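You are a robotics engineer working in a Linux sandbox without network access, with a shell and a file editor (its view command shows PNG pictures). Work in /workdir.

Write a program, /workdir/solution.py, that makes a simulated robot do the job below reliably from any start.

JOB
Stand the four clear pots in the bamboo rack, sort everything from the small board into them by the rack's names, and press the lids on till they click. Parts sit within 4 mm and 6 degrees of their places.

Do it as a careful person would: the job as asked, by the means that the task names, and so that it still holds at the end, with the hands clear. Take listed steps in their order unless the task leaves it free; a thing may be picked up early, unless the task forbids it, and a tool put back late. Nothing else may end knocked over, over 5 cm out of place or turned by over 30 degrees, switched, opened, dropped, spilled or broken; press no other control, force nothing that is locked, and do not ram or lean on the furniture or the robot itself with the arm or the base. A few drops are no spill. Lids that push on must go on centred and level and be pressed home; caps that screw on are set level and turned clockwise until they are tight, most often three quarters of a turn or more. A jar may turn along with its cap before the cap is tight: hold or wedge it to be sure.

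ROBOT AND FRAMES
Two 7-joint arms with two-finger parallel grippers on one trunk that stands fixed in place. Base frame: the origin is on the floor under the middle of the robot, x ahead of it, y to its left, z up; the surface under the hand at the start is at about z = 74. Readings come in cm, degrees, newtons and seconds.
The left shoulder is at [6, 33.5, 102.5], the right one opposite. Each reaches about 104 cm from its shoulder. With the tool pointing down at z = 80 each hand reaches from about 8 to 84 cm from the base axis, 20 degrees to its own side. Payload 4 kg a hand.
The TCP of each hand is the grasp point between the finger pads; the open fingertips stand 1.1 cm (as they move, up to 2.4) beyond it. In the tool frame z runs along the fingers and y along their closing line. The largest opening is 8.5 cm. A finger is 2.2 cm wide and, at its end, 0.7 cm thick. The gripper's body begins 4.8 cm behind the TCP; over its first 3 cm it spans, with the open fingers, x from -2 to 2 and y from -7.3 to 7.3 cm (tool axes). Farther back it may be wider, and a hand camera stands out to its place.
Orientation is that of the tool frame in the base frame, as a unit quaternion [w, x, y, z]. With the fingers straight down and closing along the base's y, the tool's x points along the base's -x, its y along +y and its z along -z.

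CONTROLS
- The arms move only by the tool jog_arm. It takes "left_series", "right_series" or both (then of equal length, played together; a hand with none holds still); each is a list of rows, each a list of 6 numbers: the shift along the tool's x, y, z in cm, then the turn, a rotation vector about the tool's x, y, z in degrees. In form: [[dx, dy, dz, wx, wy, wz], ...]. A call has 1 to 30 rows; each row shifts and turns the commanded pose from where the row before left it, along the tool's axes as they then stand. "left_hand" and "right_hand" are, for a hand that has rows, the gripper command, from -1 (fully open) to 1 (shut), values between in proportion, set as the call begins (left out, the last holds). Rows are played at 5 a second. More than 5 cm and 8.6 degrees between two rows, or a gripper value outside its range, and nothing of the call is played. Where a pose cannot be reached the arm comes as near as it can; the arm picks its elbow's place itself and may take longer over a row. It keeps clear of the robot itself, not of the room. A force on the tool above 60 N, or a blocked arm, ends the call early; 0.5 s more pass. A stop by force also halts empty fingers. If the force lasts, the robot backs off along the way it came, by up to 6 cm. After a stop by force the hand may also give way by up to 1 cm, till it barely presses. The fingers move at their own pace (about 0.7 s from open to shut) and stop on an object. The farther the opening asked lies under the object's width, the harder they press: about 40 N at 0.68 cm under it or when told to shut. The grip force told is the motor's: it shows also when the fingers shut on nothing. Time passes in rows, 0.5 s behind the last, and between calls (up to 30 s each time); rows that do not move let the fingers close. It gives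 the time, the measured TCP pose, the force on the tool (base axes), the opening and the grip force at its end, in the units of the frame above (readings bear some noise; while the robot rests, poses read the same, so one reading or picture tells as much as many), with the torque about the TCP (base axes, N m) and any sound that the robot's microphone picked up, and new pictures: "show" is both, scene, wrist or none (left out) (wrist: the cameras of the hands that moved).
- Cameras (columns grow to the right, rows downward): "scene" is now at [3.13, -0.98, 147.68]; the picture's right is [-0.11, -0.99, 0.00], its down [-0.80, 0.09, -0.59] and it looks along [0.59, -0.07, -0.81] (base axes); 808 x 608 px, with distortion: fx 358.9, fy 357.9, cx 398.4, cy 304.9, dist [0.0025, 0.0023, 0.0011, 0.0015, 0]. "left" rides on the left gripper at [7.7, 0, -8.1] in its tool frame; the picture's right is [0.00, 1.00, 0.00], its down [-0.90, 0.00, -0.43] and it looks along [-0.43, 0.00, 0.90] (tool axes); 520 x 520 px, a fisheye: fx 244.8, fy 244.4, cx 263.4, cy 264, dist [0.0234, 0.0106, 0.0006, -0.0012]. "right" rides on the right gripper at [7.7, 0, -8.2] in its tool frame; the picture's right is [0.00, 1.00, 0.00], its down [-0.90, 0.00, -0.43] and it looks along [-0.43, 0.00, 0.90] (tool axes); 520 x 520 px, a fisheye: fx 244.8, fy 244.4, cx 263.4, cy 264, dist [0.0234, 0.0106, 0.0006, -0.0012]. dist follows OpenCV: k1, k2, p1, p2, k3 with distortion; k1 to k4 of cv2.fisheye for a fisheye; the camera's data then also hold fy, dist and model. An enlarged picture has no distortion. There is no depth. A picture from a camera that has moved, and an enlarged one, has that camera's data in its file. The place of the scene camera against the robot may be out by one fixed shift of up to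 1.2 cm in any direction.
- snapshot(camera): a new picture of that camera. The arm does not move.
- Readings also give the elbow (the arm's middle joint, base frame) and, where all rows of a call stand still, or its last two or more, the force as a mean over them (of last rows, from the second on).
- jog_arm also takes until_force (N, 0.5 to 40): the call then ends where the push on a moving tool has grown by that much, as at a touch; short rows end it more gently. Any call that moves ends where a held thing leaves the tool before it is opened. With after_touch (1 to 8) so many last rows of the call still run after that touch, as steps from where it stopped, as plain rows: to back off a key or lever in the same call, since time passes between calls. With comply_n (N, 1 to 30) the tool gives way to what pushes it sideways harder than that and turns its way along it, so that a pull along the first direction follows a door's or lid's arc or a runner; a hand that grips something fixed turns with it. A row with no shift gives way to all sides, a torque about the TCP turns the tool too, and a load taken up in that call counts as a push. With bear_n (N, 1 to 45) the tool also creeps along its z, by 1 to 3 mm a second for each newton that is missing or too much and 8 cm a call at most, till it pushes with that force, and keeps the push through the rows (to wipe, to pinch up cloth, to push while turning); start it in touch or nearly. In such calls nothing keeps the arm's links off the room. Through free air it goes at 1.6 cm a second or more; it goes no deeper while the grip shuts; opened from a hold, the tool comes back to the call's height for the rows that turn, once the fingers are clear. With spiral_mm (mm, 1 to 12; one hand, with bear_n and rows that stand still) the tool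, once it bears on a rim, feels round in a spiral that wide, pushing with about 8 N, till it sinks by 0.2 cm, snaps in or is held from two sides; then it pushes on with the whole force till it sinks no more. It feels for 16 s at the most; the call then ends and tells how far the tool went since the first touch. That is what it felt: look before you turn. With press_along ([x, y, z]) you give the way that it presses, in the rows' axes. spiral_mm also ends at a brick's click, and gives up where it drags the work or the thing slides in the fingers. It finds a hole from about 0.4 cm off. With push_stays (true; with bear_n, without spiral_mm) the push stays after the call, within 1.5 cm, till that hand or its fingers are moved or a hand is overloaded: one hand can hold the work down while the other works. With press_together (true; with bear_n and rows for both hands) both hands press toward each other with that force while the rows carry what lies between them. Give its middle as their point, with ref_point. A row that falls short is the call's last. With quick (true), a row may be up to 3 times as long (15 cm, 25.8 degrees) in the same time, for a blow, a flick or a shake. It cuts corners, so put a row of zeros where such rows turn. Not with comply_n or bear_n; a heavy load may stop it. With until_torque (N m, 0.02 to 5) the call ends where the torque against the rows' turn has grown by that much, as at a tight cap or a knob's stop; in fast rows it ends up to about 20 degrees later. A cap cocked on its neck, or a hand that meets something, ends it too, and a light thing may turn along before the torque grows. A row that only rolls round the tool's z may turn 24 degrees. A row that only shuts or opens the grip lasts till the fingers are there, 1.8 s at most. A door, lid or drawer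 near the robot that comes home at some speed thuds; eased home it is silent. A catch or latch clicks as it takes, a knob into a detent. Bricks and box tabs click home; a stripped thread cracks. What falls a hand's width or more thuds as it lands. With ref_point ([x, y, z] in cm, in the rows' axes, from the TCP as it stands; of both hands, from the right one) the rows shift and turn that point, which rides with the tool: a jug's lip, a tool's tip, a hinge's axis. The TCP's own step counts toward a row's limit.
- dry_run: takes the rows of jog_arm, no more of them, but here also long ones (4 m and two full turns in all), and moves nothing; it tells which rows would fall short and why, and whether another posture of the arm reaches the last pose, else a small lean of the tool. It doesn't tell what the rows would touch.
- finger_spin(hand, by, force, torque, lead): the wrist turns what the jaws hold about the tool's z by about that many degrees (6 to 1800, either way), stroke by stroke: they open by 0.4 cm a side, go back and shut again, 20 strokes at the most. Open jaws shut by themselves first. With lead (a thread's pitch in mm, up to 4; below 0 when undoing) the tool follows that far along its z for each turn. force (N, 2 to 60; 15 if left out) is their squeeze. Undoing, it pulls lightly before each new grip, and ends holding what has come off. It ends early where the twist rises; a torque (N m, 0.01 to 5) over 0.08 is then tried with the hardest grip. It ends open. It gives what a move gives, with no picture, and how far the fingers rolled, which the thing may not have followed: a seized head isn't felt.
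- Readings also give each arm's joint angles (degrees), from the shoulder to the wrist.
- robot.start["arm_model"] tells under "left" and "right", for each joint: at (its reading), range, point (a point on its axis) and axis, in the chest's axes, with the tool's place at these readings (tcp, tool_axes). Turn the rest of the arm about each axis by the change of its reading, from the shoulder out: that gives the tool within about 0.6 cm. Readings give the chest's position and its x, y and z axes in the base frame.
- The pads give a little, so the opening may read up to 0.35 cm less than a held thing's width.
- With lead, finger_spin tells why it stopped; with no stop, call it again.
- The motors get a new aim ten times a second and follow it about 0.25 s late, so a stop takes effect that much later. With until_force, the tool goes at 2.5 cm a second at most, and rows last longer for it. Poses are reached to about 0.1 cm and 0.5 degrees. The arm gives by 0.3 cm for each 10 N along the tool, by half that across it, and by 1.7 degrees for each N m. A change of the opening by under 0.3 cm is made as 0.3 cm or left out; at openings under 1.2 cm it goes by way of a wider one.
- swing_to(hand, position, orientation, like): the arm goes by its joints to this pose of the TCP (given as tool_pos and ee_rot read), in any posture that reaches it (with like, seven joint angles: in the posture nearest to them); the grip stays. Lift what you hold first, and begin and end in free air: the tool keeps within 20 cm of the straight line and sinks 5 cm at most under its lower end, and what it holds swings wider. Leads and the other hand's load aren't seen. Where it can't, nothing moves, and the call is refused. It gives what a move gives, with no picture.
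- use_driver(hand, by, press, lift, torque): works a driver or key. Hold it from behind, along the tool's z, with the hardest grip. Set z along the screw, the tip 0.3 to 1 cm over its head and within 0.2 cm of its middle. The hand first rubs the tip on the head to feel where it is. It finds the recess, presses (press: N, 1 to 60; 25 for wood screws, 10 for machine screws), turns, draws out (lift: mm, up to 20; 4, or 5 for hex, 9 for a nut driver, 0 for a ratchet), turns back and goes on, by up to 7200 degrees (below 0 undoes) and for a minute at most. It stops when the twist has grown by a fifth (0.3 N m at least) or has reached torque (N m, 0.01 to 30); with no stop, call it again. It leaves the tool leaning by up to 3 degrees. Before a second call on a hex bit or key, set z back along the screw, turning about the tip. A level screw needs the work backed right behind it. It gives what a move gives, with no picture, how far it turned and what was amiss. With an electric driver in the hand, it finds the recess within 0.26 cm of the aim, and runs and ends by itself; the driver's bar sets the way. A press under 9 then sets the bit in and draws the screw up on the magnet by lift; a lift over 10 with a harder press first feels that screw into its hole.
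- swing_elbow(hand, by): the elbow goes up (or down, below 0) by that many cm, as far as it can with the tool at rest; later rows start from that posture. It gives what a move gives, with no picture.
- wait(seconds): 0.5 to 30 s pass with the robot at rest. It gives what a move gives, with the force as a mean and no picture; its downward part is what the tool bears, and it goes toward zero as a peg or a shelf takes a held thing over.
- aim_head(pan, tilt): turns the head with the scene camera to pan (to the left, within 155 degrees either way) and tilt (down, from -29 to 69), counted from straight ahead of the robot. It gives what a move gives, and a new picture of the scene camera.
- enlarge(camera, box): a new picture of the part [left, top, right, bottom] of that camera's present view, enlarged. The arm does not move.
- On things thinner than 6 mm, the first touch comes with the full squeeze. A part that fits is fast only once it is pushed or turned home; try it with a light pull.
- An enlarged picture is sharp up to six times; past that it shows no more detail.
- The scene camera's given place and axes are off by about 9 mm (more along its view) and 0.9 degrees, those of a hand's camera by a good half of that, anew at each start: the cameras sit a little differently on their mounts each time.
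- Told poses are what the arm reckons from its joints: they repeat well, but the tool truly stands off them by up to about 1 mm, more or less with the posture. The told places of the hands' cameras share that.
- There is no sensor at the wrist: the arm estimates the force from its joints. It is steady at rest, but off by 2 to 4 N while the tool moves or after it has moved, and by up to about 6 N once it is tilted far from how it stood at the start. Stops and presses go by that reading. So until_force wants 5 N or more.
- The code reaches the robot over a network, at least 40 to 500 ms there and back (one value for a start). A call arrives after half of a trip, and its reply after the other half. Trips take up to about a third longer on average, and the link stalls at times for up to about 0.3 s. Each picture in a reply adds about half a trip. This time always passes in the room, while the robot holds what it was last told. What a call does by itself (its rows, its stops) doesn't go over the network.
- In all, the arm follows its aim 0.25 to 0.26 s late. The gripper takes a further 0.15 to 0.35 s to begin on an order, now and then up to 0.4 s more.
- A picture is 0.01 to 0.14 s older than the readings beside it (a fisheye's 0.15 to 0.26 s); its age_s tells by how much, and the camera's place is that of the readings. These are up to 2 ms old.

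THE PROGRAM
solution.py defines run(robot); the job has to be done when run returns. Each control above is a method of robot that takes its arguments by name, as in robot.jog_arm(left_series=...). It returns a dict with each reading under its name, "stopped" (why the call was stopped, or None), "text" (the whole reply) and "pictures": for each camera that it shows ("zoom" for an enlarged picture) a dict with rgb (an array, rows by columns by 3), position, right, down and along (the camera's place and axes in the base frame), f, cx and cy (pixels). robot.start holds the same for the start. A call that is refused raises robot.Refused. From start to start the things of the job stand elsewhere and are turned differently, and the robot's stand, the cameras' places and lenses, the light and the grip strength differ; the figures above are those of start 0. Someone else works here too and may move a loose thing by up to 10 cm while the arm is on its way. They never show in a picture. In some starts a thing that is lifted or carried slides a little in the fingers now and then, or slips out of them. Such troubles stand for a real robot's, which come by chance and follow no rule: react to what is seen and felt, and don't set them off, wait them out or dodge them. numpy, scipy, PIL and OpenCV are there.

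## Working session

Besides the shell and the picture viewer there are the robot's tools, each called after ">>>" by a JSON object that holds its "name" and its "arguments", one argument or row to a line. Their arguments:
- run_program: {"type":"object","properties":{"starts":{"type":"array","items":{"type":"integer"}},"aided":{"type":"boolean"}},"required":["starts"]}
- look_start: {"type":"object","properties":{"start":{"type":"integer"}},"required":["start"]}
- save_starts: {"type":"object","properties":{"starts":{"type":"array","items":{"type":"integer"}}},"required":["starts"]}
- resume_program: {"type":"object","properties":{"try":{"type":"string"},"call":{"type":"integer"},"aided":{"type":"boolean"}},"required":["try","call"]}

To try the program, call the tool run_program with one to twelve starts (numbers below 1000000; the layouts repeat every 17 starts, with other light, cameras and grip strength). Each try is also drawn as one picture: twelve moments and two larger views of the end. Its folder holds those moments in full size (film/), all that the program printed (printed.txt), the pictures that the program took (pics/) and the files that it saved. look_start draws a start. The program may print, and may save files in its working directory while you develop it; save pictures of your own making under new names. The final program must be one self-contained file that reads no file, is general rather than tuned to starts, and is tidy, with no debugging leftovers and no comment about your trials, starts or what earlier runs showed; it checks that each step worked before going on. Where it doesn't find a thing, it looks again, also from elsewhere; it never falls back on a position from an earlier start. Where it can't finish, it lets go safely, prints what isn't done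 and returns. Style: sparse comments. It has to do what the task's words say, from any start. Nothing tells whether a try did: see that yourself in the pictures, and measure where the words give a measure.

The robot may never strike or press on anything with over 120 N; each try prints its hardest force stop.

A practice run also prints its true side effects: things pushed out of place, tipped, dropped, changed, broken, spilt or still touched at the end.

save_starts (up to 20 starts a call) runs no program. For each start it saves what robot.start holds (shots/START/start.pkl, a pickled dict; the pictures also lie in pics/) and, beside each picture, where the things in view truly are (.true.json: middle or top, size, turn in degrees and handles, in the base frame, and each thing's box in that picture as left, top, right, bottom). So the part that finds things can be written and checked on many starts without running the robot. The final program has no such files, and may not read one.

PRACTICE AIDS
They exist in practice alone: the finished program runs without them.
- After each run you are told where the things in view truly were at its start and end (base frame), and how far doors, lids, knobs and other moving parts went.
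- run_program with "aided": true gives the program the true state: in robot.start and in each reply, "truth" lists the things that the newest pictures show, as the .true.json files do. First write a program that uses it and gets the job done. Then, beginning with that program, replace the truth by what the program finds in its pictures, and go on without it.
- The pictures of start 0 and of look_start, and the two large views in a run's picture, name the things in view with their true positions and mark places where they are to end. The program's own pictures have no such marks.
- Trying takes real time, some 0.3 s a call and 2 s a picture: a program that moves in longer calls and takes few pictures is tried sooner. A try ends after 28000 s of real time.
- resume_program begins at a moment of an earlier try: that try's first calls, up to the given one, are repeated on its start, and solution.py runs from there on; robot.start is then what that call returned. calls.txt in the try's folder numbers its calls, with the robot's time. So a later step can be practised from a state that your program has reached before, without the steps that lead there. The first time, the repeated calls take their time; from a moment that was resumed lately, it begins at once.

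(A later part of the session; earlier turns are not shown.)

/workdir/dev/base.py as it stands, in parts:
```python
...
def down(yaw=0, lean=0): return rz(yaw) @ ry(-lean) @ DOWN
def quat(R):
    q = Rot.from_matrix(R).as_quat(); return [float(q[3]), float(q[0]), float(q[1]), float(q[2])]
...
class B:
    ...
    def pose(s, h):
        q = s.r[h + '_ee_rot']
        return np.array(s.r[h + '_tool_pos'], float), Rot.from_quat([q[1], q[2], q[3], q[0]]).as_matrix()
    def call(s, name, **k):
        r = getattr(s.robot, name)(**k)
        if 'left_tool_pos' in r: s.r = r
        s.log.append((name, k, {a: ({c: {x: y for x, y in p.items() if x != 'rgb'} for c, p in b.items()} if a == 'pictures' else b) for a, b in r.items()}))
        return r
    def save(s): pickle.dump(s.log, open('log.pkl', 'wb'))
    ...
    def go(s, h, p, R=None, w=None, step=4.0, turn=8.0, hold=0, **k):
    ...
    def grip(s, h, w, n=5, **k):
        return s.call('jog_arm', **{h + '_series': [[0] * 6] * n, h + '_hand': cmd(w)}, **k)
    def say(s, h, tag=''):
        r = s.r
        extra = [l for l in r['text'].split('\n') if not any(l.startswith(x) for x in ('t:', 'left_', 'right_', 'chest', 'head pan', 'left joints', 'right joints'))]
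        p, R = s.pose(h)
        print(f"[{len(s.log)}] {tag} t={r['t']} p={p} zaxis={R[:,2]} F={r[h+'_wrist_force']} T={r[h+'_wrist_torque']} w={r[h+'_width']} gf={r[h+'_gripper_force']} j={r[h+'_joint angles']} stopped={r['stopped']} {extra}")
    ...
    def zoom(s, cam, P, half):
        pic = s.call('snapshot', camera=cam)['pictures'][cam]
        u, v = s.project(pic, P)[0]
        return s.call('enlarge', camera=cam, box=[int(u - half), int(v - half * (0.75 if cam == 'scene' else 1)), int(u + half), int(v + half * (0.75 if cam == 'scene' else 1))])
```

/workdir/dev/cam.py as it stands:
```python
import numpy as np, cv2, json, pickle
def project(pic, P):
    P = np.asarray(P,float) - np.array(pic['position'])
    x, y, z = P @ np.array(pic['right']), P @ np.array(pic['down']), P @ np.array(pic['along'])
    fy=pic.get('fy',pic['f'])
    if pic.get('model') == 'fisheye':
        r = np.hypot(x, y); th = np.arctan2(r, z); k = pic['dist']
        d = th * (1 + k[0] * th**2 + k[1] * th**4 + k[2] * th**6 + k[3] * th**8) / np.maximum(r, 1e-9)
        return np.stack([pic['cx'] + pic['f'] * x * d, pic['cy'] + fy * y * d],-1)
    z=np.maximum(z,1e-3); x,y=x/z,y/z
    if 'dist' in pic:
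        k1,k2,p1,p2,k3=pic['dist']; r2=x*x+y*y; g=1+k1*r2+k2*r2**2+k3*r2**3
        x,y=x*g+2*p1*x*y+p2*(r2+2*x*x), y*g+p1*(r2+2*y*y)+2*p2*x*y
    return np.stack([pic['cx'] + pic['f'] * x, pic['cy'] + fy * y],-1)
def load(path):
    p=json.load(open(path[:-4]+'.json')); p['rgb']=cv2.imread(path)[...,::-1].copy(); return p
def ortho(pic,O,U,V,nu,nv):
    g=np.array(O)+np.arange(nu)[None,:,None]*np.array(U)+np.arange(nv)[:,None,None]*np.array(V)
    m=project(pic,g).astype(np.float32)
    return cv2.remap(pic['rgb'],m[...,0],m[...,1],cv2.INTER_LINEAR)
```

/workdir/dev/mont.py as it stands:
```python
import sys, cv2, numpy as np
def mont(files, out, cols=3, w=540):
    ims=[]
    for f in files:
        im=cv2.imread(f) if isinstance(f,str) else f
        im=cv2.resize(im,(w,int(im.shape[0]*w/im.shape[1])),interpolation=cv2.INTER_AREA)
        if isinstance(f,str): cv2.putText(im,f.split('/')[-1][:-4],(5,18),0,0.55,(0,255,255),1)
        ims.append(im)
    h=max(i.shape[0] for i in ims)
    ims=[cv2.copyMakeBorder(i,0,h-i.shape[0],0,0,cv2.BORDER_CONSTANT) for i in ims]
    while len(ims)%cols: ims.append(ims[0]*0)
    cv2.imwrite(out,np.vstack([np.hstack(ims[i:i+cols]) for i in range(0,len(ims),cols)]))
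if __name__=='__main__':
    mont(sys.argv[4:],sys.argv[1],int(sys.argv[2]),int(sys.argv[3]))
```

View /workdir/dev/m0.png

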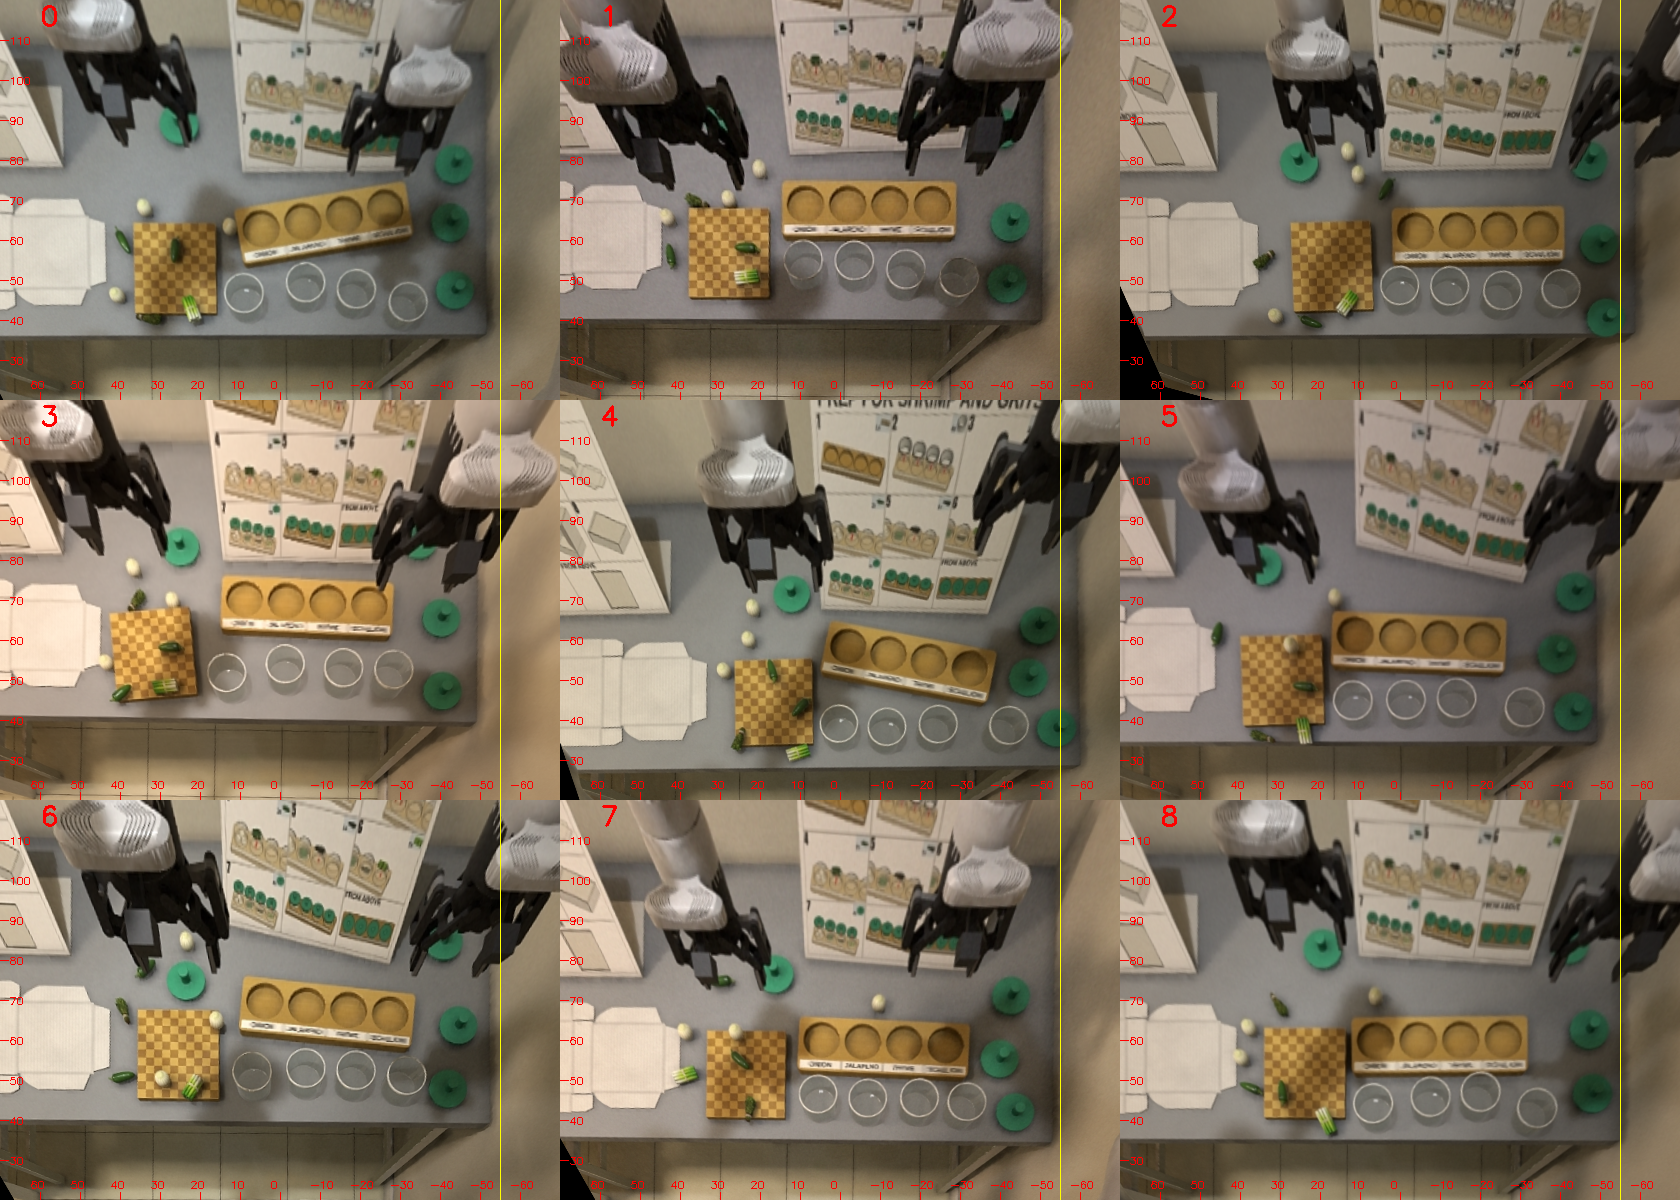

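View /workdir/dev/m1.png

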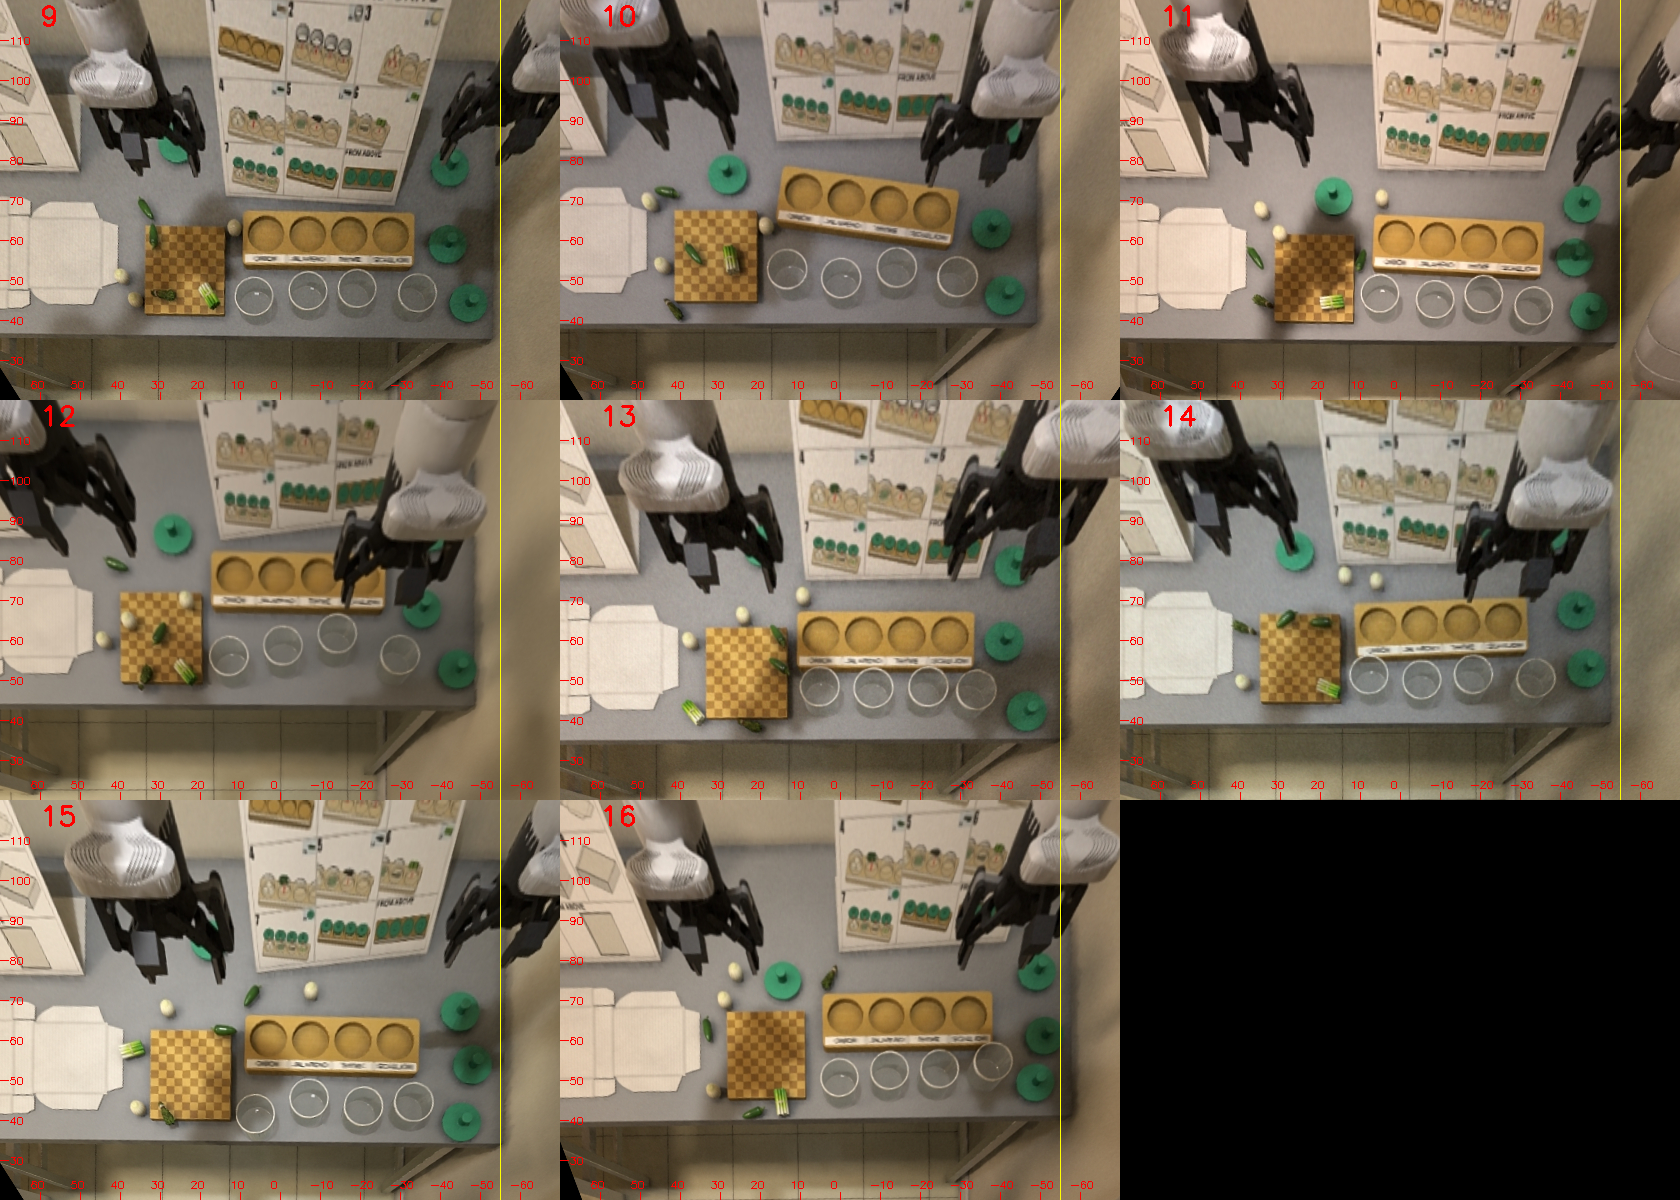

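```bash
cd /workdir; python3 - <<'EOF'
import sys,glob; sys.path.insert(0,'dev')
from cam import *
from mont import mont
from scipy.spatial.transform import Rotation as Rot
L=pickle.load(open('runs/006_start0/log.pkl','rb'))
zs=sorted(glob.glob('runs/006_start0/pics/*zoom.png'))
k=0; ims=[]
for n,kk,r in L:
    if 'left_tool_pos' in r: last=r
    if n=='enlarge':
        pic=load(zs[k]); k+=1
        P=np.array(last['left_tool_pos']); q=last['left_ee_rot']; R=Rot.from_quat(q[1:]+q[:1]).as_matrix()
        s=0.035
        im=ortho(pic,P-8*R[:,1]-11*R[:,2],R[:,1]*s,R[:,2]*s,int(16/s),int(15/s))[...,::-1].copy()
        im=np.clip(255*(im/255.)**0.55,0,255).astype(np.uint8)
        for y in range(-8,9): cv2.line(im,(int((y+8)/s),0),(int((y+8)/s),999),(0,0,255) if y==0 else (200,120,0),1)
        for z in range(-11,5): cv2.line(im,(0,int((z+11)/s)),(999,int((z+11)/s)),(0,0,255) if z==0 else (200,120,0),1)
        ims.append(im)
ims[-1]=cv2.imread(zs[-1])
mont(ims,'dev/m0.png',3,520)
EOF
```

```text
(no output)
```

View /workdir/dev/m0.png

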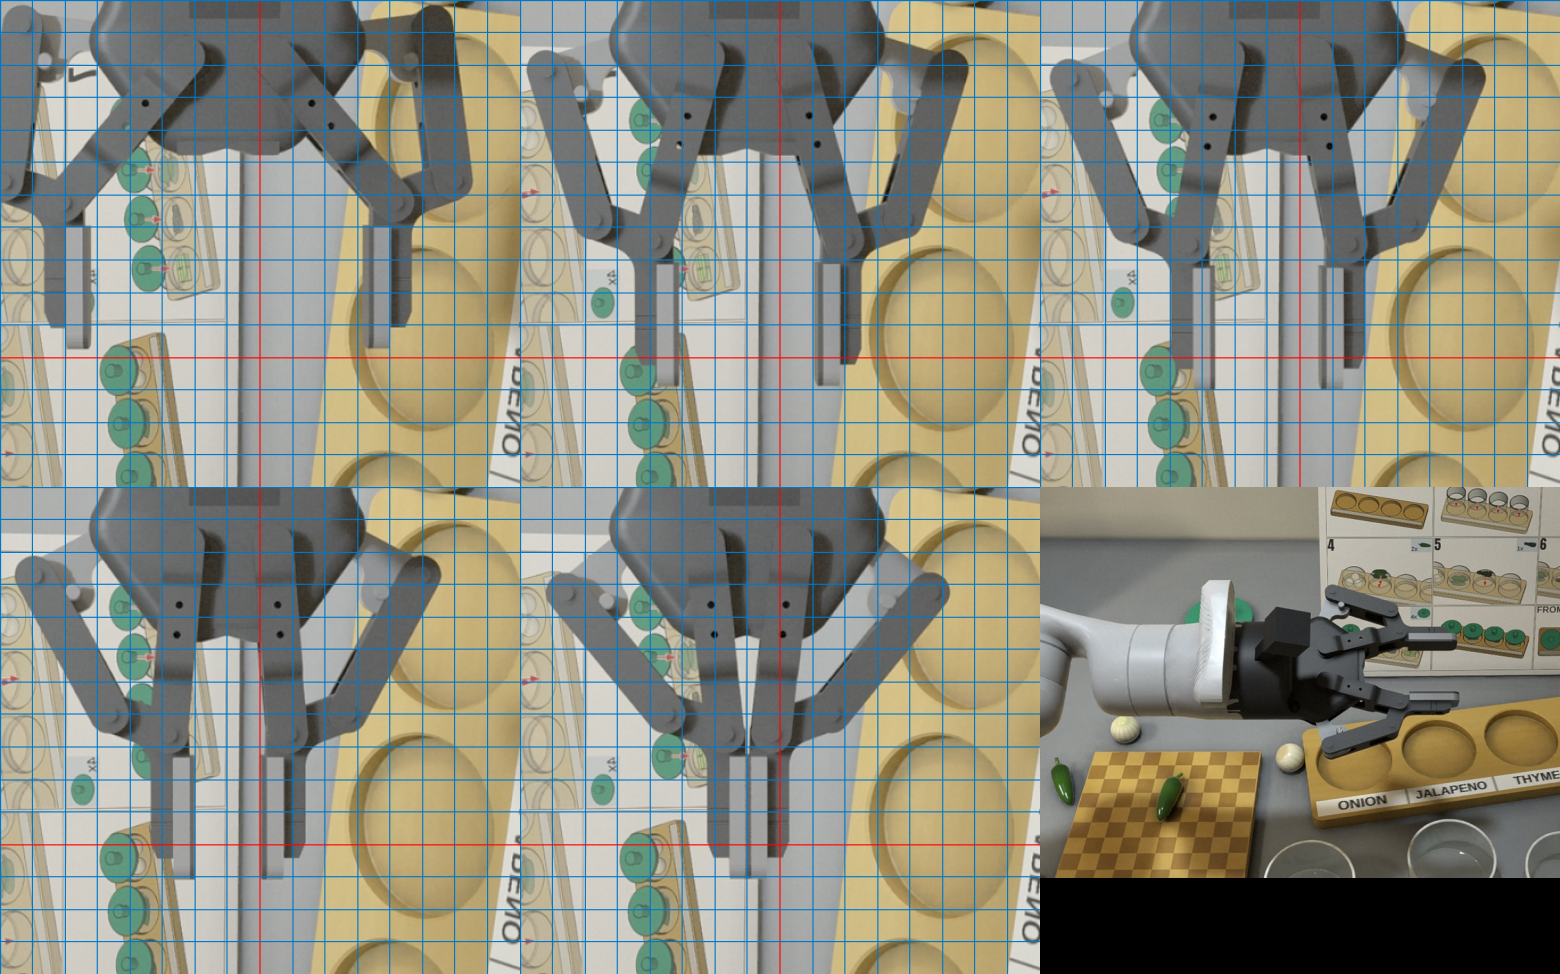

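>>> {"name": "save_starts", "arguments": {
  "starts": [17,18,19,20,21,22,23,24,25,26,27,28,29,30,31,32,33,1000,54321,777777]
}}

```text
shots/17: start.pkl, pics/000_scene.true.json, pics/000_right.true.json, pics/000_left.true.json
shots/18: start.pkl, pics/000_scene.true.json, pics/000_right.true.json, pics/000_left.true.json
shots/19: start.pkl, pics/000_scene.true.json, pics/000_right.true.json, pics/000_left.true.json
shots/20: start.pkl, pics/000_scene.true.json, pics/000_right.true.json, pics/000_left.true.json
shots/21: start.pkl, pics/000_scene.true.json, pics/000_right.true.json, pics/000_left.true.json
shots/22: start.pkl, pics/000_scene.true.json, pics/000_right.true.json, pics/000_left.true.json
shots/23: start.pkl, pics/000_scene.true.json, pics/000_right.true.json, pics/000_left.true.json
shots/24: start.pkl, pics/000_scene.true.json, pics/000_right.true.json, pics/000_left.true.json
shots/25: start.pkl, pics/000_scene.true.json, pics/000_right.true.json, pics/000_left.true.json
shots/26: start.pkl, pics/000_scene.true.json, pics/000_right.true.json, pics/000_left.true.json
shots/27: start.pkl, pics/000_scene.true.json, pics/000_right.true.json, pics/000_left.true.json
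shots/28: start.pkl, pics/000_scene.true.json, pics/000_right.true.json, pics/000_left.true.json
shots/29: start.pkl, pics/000_scene.true.json, pics/000_right.true.json, pics/000_left.true.json
shots/30: start.pkl, pics/000_scene.true.json, pics/000_right.true.json, pics/000_left.true.json
shots/31: start.pkl, pics/000_scene.true.json, pics/000_right.true.json, pics/000_left.true.json
shots/32: start.pkl, pics/000_scene.true.json, pics/000_right.true.json, pics/000_left.true.json
shots/33: start.pkl, pics/000_scene.true.json, pics/000_right.true.json, pics/000_left.true.json
shots/1000: start.pkl, pics/000_scene.true.json, pics/000_right.true.json, pics/000_left.true.json
shots/54321: start.pkl, pics/000_scene.true.json, pics/000_right.true.json, pics/000_left.true.json
shots/777777: start.pkl, pics/000_scene.true.json, pics/000_right.true.json, pics/000_left.true.json
```

```bash
cd /workdir; python3 - <<'EOF'
import json,glob,pickle,numpy as np
def things(s):
    th={}
    for c in ['scene','left','right']:
        for t in json.load(open(f'shots/{s}/pics/000_{c}.true.json'))['things']:
            th[(t['name'],tuple(t['centre']))]=t
    return th
for s in list(range(17,34))+[1000,54321,777777]:
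    a,b=things(s),things(s%17)
    d=pickle.load(open(f'shots/{s}/start.pkl','rb')); e=pickle.load(open(f'shots/{s%17}/start.pkl','rb'))
    print(s,s%17,'same' if set(a)==set(b) else set(a)^set(b), d['left_tool_pos']==e['left_tool_pos'], d['pictures']['scene']['f'], d['pictures']['left']['f'],d['pictures']['left']['cx'], d['head pan, tilt'])
EOF
```

```text
17 0 same False 310.7 244.8 263.4 [-8.7, 54.9]
18 1 same False 325.9 244.8 263.4 [-1.2, 51.1]
19 2 same False 360.2 244.8 263.4 [-5.3, 52.3]
20 3 {('small jalapeno', (55.5, 27.0, 76.4)), ('small jalapeno', (55.5, 26.9, 76.4)), ('small jalapeno', (44.4, 39.0, 76.4)), ('small jalapeno', (44.4, 39.1, 76.4))} False 306.5 244.8 263.4 [2.0, 51.6]
21 4 same False 348.8 244.8 263.4 [-8.5, 53.4]
22 5 {('prep pot', (42.1, -1.3, 76.7)), ('prep pot', (40.3, -28.6, 76.7)), ('prep pot', (42.1, -1.2, 76.7)), ('prep pot', (40.3, -28.5, 76.7))} False 347.0 244.8 263.4 [-5.8, 55.8]
23 6 same False 398.0 244.8 263.4 [-4.4, 45.1]
24 7 {('scallion bunch', (50.0, 38.5, 75.2)), ('scallion bunch', (50.0, 38.4, 75.2))} False 305.4 244.8 263.4 [-13.9, 45.5]
25 8 {('prep pot lid', (81.9, -40.5, 75.6)), ('prep pot lid', (81.8, -40.5, 75.6)), ('thyme bunch', (66.8, 29.6, 74.9)), ('thyme bunch', (66.8, 29.7, 74.9))} False 348.6 244.8 263.4 [-5.7, 53.7]
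26 9 {('prep pot lid', (82.0, 25.6, 75.6)), ('prep pot', (44.0, -18.3, 76.7)), ('prep pot lid', (77.0, -42.2, 75.6)), ('prep pot lid', (76.9, -42.2, 75.6)), ('prep pot', (43.9, -18.3, 76.7)), ('prep pot lid', (82.0, 25.7, 75.6))} False 371.0 244.8 263.4 [-7.2, 54.1]
27 10 same False 396.4 244.8 263.4 [-5.4, 61.9]
28 11 {('prep pot lid', (42.2, -45.8, 75.6)), ('prep pot lid', (42.1, -45.8, 75.6))} False 358.0 244.8 263.4 [-4.9, 54.8]
29 12 {('bamboo prep rack', (73.7, -4.9, 75.0)), ('bamboo prep rack', (73.7, -5.0, 75.0)), ('small jalapeno', (60.2, 28.5, 76.4)), ('small jalapeno', (60.3, 28.5, 76.4))} False 398.5 244.8 263.4 [-4.2, 50.4]
30 13 {('bamboo prep rack', (57.5, -10.0, 75.0)), ('bamboo prep rack', (57.5, -10.1, 75.0)), ('prep pot', (44.3, -19.3, 76.7)), ('prep pot', (44.3, -19.4, 76.7))} False 360.4 244.8 263.4 [-7.1, 55.0]
31 14 {('prep pot lid', (52.7, -47.3, 75.6)), ('prep pot lid', (52.7, -47.2, 75.6))} False 404.6 244.8 263.4 [-6.3, 47.5]
32 15 {('prep pot lid', (39.7, -43.0, 75.6)), ('bamboo prep rack', (57.5, -11.0, 75.0)), ('bamboo prep rack', (57.5, -10.9, 75.0)), ('prep pot lid', (39.6, -43.0, 75.6))} False 358.2 244.8 263.4 [-8.9, 47.1]
33 16 same False 346.0 244.8 263.4 [-5.7, 53.7]
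1000 14 {('prep pot lid', (52.7, -47.3, 75.6)), ('prep pot lid', (52.7, -47.2, 75.6))} False 335.9 244.8 263.4 [-2.7, 50.7]
54321 6 same False 310.0 244.8 263.4 [-2.0, 52.4]
777777 10 same False 309.0 244.8 263.4 [-6.4, 53.9]
```

```bash
cd /workdir; python3 - <<'EOF'
import sys,glob; sys.path.insert(0,'dev')
from cam import *
from scipy.optimize import least_squares
from scipy.spatial.transform import Rotation as Rot
from scipy.ndimage import map_coordinates
pic=load('runs/002_start0/pics/003_zoom.png')
R0=np.c_[pic['right'],pic['down'],pic['along']]; p0=np.array(pic['position'])
def cam(x):
    R=Rot.from_rotvec(x[3:6]).as_matrix()@R0
    return dict(pic,position=p0+x[:3],right=R[:,0],down=R[:,1],along=R[:,2])
g=cv2.GaussianBlur(pic['rgb'].astype(np.float32).mean(2),(0,0),1.0)
yaw=np.radians(-80); U=np.array([np.cos(yaw),np.sin(yaw),0]); V=np.array([-np.sin(yaw),np.cos(yaw),0]); C=np.array([60.9,-12.9,76])
# hand-clicked coarse points
pts=[([44.5,-7.8,79.3],(357,414)),([43,-19.6,79.3],(595,417)),([42,6.4,79.3],(69,485)),(C-21*U+6.6*V,(24,183)),(C+21*U+6.6*V,(695,45)),(C-21*U-6.6*V,(70,366)),(C+21*U-6.6*V,(785,203))]
x=least_squares(lambda x:np.r_[np.concatenate([project(cam(x),p)-q for p,q in pts]),x[:3]*0.5,x[3:]*30],np.zeros(6)).x
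print(x)
c=cam(x); s=0.03
im=ortho(c,C-23*U+8*V,U*s,-V*s,int(46/s),int(17/s))[...,::-1].copy()
for u in range(-23,24): cv2.line(im,(int((u+23)/s),0),(int((u+23)/s),999),(0,0,255) if u%5==0 else (200,120,0),1)
for v in range(-9,9): cv2.line(im,(0,int((8-v)/s)),(9999,int((8-v)/s)),(0,0,255) if v%5==0 else (200,120,0),1)
im2=ortho(c,[52,12,79.3],[0,-s,0],[-s,0,0],int(46/s),int(17/s))[...,::-1].copy()
for u in range(0,47): cv2.line(im2,(int(u/s),0),(int(u/s),999),(200,120,0),1)
cv2.imwrite('dev/m0.png',np.vstack([im,im2]))
EOF
```

```text
[ 0.04344538  0.76215535  0.32535557 -0.03123976  0.01926646 -0.01087963]
```

View /workdir/dev/m0.png

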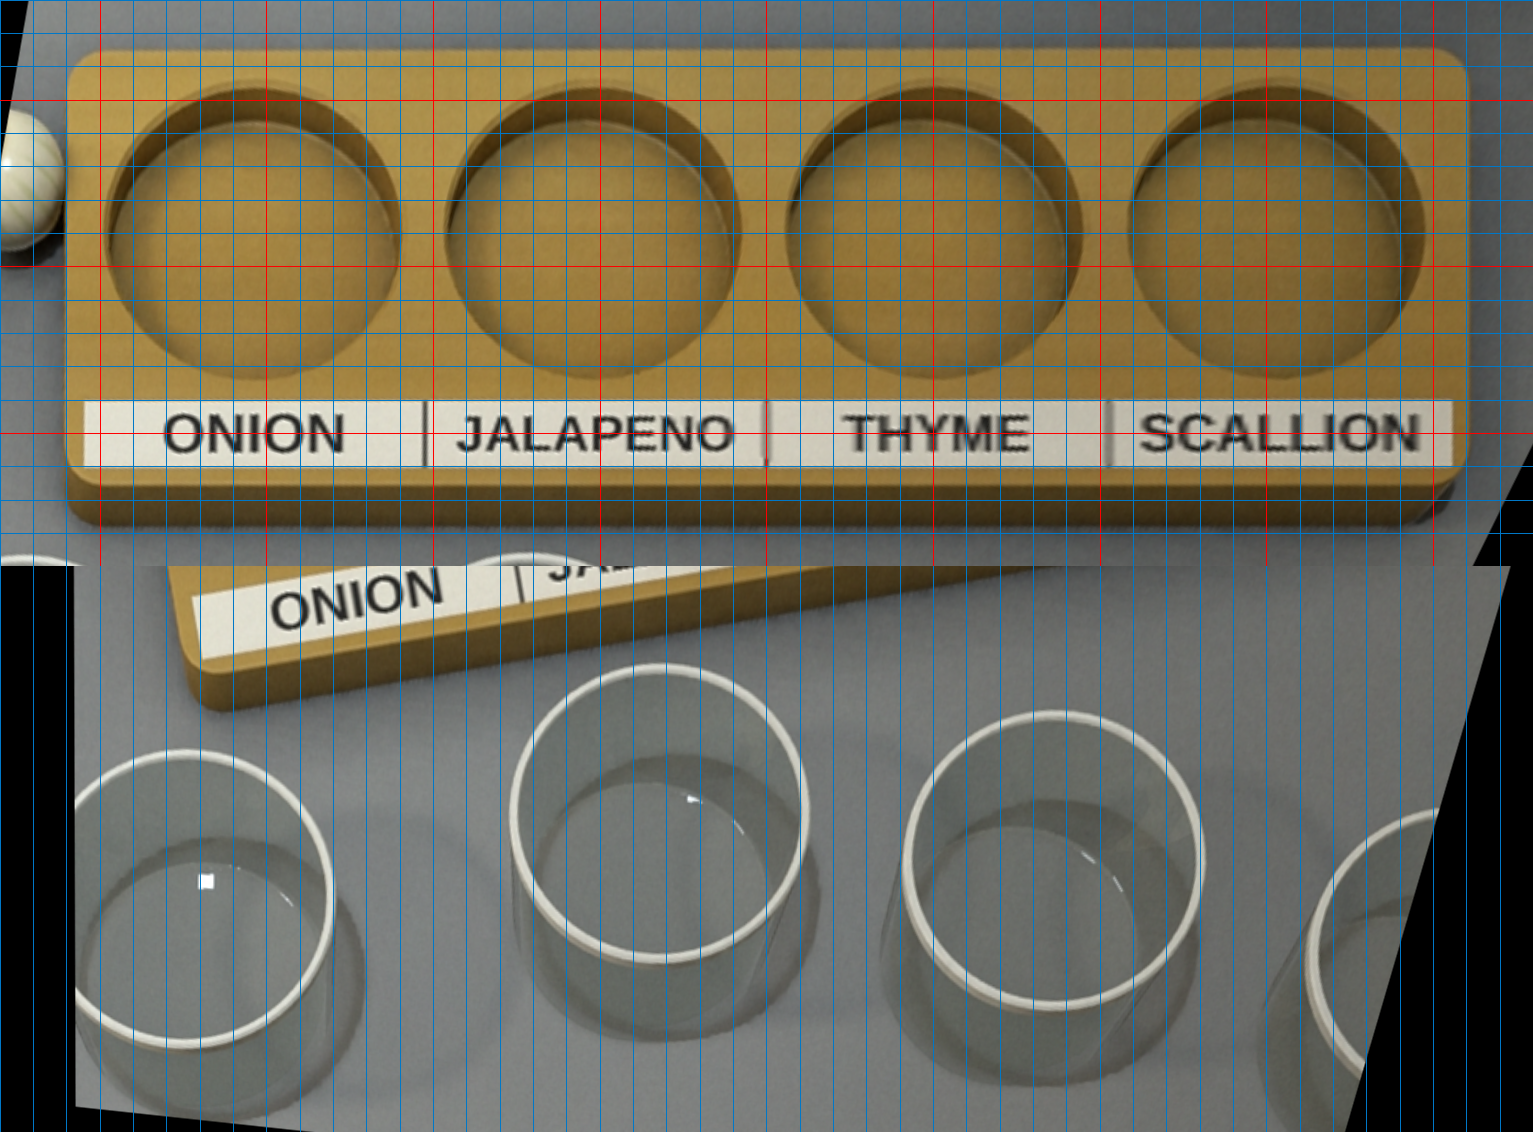

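```bash
cd /workdir; cat > dev/e2.py <<'EOF'
def run(robot):
    b = B(robot)
    T0 = b.r['truth']
    def tr(name, p):
        ts = [t for t in b.r['truth'] if t['name'] == name]
        if not ts: print('   none'); return
        t = min(ts, key=lambda t: np.linalg.norm(np.array(t['centre'][:2]) - np.array(p[:2])))
        print('   ', t['name'], t['centre'], t['yaw'], t['tilt'], t['foot_top_z']); return t
    rack = [t for t in T0 if 'rack' in t['name']][0]
    a = np.radians(rack['yaw']); U = np.array([np.cos(a), np.sin(a), 0]); V = np.array([-np.sin(a), np.cos(a), 0])
    wells = [np.array(rack['centre']) + u * U + 1.1 * V for u in (-15.3, -5.1, 5.1, 15.3)]
    h = 'right'
    b.go('left', [45, 35, 105], down(60))
    p, R = b.pose(h)
    b.call('swing_to', hand=h, position=[45, -18, 100], orientation=quat(down(-90)), like=[35, 30, 20, 85, -10, 75, 100]); b.say(h, 'swung'); print(b.r['right_elbow'])
    pot = np.array([44.5, -7.8, 0])
    b.go(h, pot + [-4.3, 0, 86], down(-90), w=2.2, show='wrist'); b.say(h); print(b.r['right_elbow'])
    b.go(h, pot + [-4.3, 0, 79.6], until_force=6); b.say(h, 'down')
    b.grip(h, 0, show='wrist'); b.say(h, 'shut'); tr('prep pot', pot)
    b.go(h, pot + [-4.3, 0, 83], step=1.5, show='both'); b.say(h, 'lift'); t = tr('prep pot', pot)
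    b.zoom('scene', t['centre'], 45)
    off = np.array(t['centre']) - b.pose(h)[0]
    w = wells[1]
    b.go(h, np.r_[w[:2] - off[:2], 83], step=2, show='wrist'); b.say(h, 'over'); t = tr('prep pot', w); print(w)
    b.go(h, np.r_[w[:2] - off[:2], 79], step=0.3, until_force=6, show='wrist'); b.say(h, 'set'); t = tr('prep pot', w)
    b.grip(h, 2.0, show='wrist'); b.say(h, 'open'); t = tr('prep pot', w)
    b.go(h, b.pose(h)[0] + [0, 0, 8], show='wrist'); t = tr('prep pot', w); potc = np.array(t['centre'])
    b.go(h, [45, -35, 92], down(-90)); b.say(h); print(b.r['right_elbow'])
    h = 'left'
    j = np.array([54.0, 22.7, 76.4])
    b.go(h, j + [0, 0, 12], down(-8), w=3.8, show='wrist'); b.say(h)
    b.go(h, [54, 22.7, 75.4 + 0.25 + 2.42], until_force=6, show='wrist'); b.say(h, 'down')
    for w in (2.7, 2.4, 2.1, 1.8, 1.5, 1.2):
        b.grip(h, w, n=3); b.say(h, f'w{w}')
    b.go(h, [54, 22.7, 85], show='wrist'); b.say(h); tr('small jalapeno', j)
    b.go(h, np.r_[potc[:2], 85], down(100), show='wrist'); b.say(h); tr('small jalapeno', potc)
    b.go(h, np.r_[potc[:2], 77], step=0.4, until_force=6, show='wrist'); b.say(h, 'in pot'); tr('small jalapeno', potc)
    b.grip(h, 2.7, show='wrist'); b.say(h); tr('small jalapeno', potc)
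    b.go(h, np.r_[potc[:2], 90], show='wrist'); tr('small jalapeno', potc); tr('prep pot', potc)
    b.go(h, [45, 35, 105], down(60))
    h = 'right'
    l = np.array([45.3, -45.3, 0])
    b.go(h, l + [0, 0, 86], down(-90), w=4.5, show='wrist'); b.say(h); print(b.r['right_elbow'])
    b.go(h, l + [0, 0, 77], step=0.4, until_force=6, show='wrist'); b.say(h, 'touch lid')
    b.go(h, b.pose(h)[0] + [0, 0, 0.4])
    b.grip(h, 0, show='wrist'); b.say(h, 'shut'); tr('prep pot lid', l)
    b.go(h, l + [0, 0, 86], show='both'); b.say(h, 'lift'); t = tr('prep pot lid', l)
    b.zoom('left', t['centre'], 45)
    off = np.array(t['centre']) - b.pose(h)[0]
    b.go(h, np.r_[potc[:2] - off[:2], 86], show='wrist'); b.say(h); tr('prep pot lid', potc)
    b.zoom('left', np.r_[potc[:2], 81], 45)
    b.go(h, np.r_[potc[:2] - off[:2], 80], step=0.3, until_force=6, show='wrist'); b.say(h, 'touch'); tr('prep pot lid', potc)
    for f in (10, 20, 30, 40):
        b.call('jog_arm', right_series=[[0] * 6] * 10, bear_n=f, show='wrist'); b.say(h, f'bear{f}'); tr('prep pot lid', potc)
    b.grip(h, 4.5); b.say(h)
    b.go(h, np.r_[potc[:2], 92], show='both'); b.say(h); tr('prep pot lid', potc); tr('prep pot', potc)
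    b.save()
EOF
cat dev/base.py dev/e2.py > solution.py
```

```text
(no output)
```

>>> {"name": "run_program", "arguments": {
  "starts": [0],
  "aided": true
}}

```text
start 0: the program crashed; ended at 69 s after 34 calls; force stops 0; side effects: prep lid0 is still touched; picture: runs/008_start0/film.png
truly, at the start (base frame, cm): bamboo prep rack middle [60.9, -12.9, 75.0], turned -80.0 degrees; prep pot middle [42.0, 6.4, 76.7], turned -80.0 degrees; prep pot middle [44.5, -7.8, 76.7], turned -178.0 degrees; prep pot middle [43.0, -19.6, 76.7], turned 93.0 degrees; prep pot middle [40.0, -31.6, 76.7], turned 3.0 degrees; small peeled onion middle [64.5, 30.3, 75.6], turned 104.0 degrees; small peeled onion middle [43.8, 37.2, 75.6], turned 28.0 degrees; small peeled onion middle [60.0, 9.9, 75.5], turned 70.0 degrees; small jalapeno middle [57.0, 35.8, 75.1], turned -157.0 degrees; small jalapeno middle [54.0, 22.7, 76.4], turned 123.0 degrees; thyme bunch middle [38.4, 29.8, 74.9], turned -142.0 degrees; scallion bunch middle [39.8, 19.2, 76.4], turned -26.0 degrees; prep pot lid middle [45.3, -45.3, 75.6], turned -107.0 degrees; prep pot lid middle [61.9, -44.3, 75.6], turned 74.0 degrees; prep pot lid middle [76.1, -45.3, 75.6], turned 167.0 degrees; prep pot lid middle [85.2, 21.9, 75.6], turned -103.0 degrees
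truly, at the end (base frame, cm): bamboo prep rack middle [60.9, -12.9, 75.0], turned -80.0 degrees; prep pot middle [42.0, 6.4, 76.7], turned -80.0 degrees; prep pot middle [61.3, -7.6, 77.3], turned -178.0 degrees; prep pot middle [43.0, -19.6, 76.7], turned 93.0 degrees; prep pot middle [40.0, -31.6, 76.7], turned 3.0 degrees; small peeled onion middle [64.5, 30.3, 75.6], turned 104.0 degrees; small peeled onion middle [43.8, 37.2, 75.6], turned 28.0 degrees; small peeled onion middle [60.0, 9.9, 75.5], turned 70.0 degrees; small jalapeno middle [57.0, 35.8, 75.1], turned -157.0 degrees; small jalapeno middle [61.5, -7.5, 76.0], turned -130.0 degrees; thyme bunch middle [38.4, 29.8, 74.9], turned -142.0 degrees; scallion bunch middle [39.8, 19.2, 76.4], turned -26.0 degrees; prep pot lid middle [45.3, -45.6, 84.2], turned -107.0 degrees; prep pot lid middle [61.9, -44.3, 75.6], turned 74.0 degrees; prep pot lid middle [76.1, -45.3, 75.6], turned 167.0 degrees; prep pot lid middle [85.2, 21.9, 75.6], turned -103.0 degrees
ool got ["stopped in row 20 (left hand): the force on the tool changed by as much as was asked; the commanded pose now lies on the row's line, as far along as the tool got"]
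    small jalapeno [61.5, -7.4, 76.0] -131.0 0 [75.0, 77.1]
[25]  t=53.4 p=[61.35 -7.66 77.86] zaxis=[ 0.  0. -1.] F=[0.6, 0.8, 4.2] T=[0.01, 0.17, 0.23] w=2.72 gf=0.3 j=[34.4, 67.6, -6.4, 40.8, 6.6, 71.8, 41.2] stopped=None []
    small jalapeno [61.5, -7.5, 76.0] -130.0 0 [75.0, 77.0]
    small jalapeno [61.5, -7.5, 76.0] -130.0 0 [75.0, 77.0]
    prep pot [61.3, -7.6, 77.3] -178.0 0 [74.6, 80.0]
[28]  t=59.5 p=[ 45.27 -45.4   85.97] zaxis=[ 0. -0. -1.] F=[0.4, 0.9, 1.2] T=[0.01, 0.33, 0.06] w=4.48 gf=0.1 j=[7.1, 30.4, 35.0, 109.9, -23.2, 46.8, 130.3] stopped=None []
[27.51, -31.0, 138.61]
[29] touch lid t=64.7 p=[ 45.29 -45.19  77.17] zaxis=[ 0. -0. -1.] F=[2.0, -0.1, 2.1] T=[0.24, 0.41, 0.13] w=4.48 gf=0.1 j=[1.2, 40.0, 26.8, 113.8, -31.6, 33.4, 137.1] stopped=None []
[31] shut t=67.7 p=[ 45.25 -45.06  77.47] zaxis=[ 0. -0. -1.] F=[0.8, -0.7, 0.2] T=[0.21, 0.22, -0.1] w=2.41 gf=40.0 j=[1.6, 39.6, 27.1, 113.9, -31.2, 33.8, 136.6] stopped=None []
    prep pot lid [45.2, -45.2, 75.7] -107.0 0 [74.0, 77.3]
[32] lift t=68.9 p=[ 45.32 -45.39  86.01] zaxis=[-0. -0. -1.] F=[0.4, -0.2, -0.5] T=[0.08, 0.15, 0.05] w=2.41 gf=40.0 j=[7.0, 30.4, 34.9, 109.6, -23.1, 47.1, 130.2] stopped=None []
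    prep pot lid [45.3, -45.6, 84.2] -107.0 0 [82.5, 85.9]
Traceback (most recent call last):
  File "solution.py", line 112, in run
    b.zoom('left', t['centre'], 45)
    ~~~~~~^^^^^^^^^^^^^^^^^^^^^^^^^
  File "solution.py", line 64, in zoom
    return s.call('enlarge', camera=cam, box=[int(u - half), int(v - half * (0.75 if cam == 'scene' else 1)), int(u + half), int(v + half * (0.75 if cam == 'scene' else 1))])
           ~~~~~~^^^^^^^^^^^^^^^^^^^^^^^^^^^^^^^^^^^^^^^^^^^^^^^^^^^^^^^^^^^^^^^^^^^^^^^^^^^^^^^^^^^^^^^^^^^^^^^^^^^^^^^^^^^^^^^^^^^^^^^^^^^^^^^^^^^^^^^^^^^^^^^^^^^^^^^^^^^^^
  File "solution.py", line 19, in call
    r = getattr(s.robot, name)(**k)
Refused: -142 is not a number from 0 to 520
```

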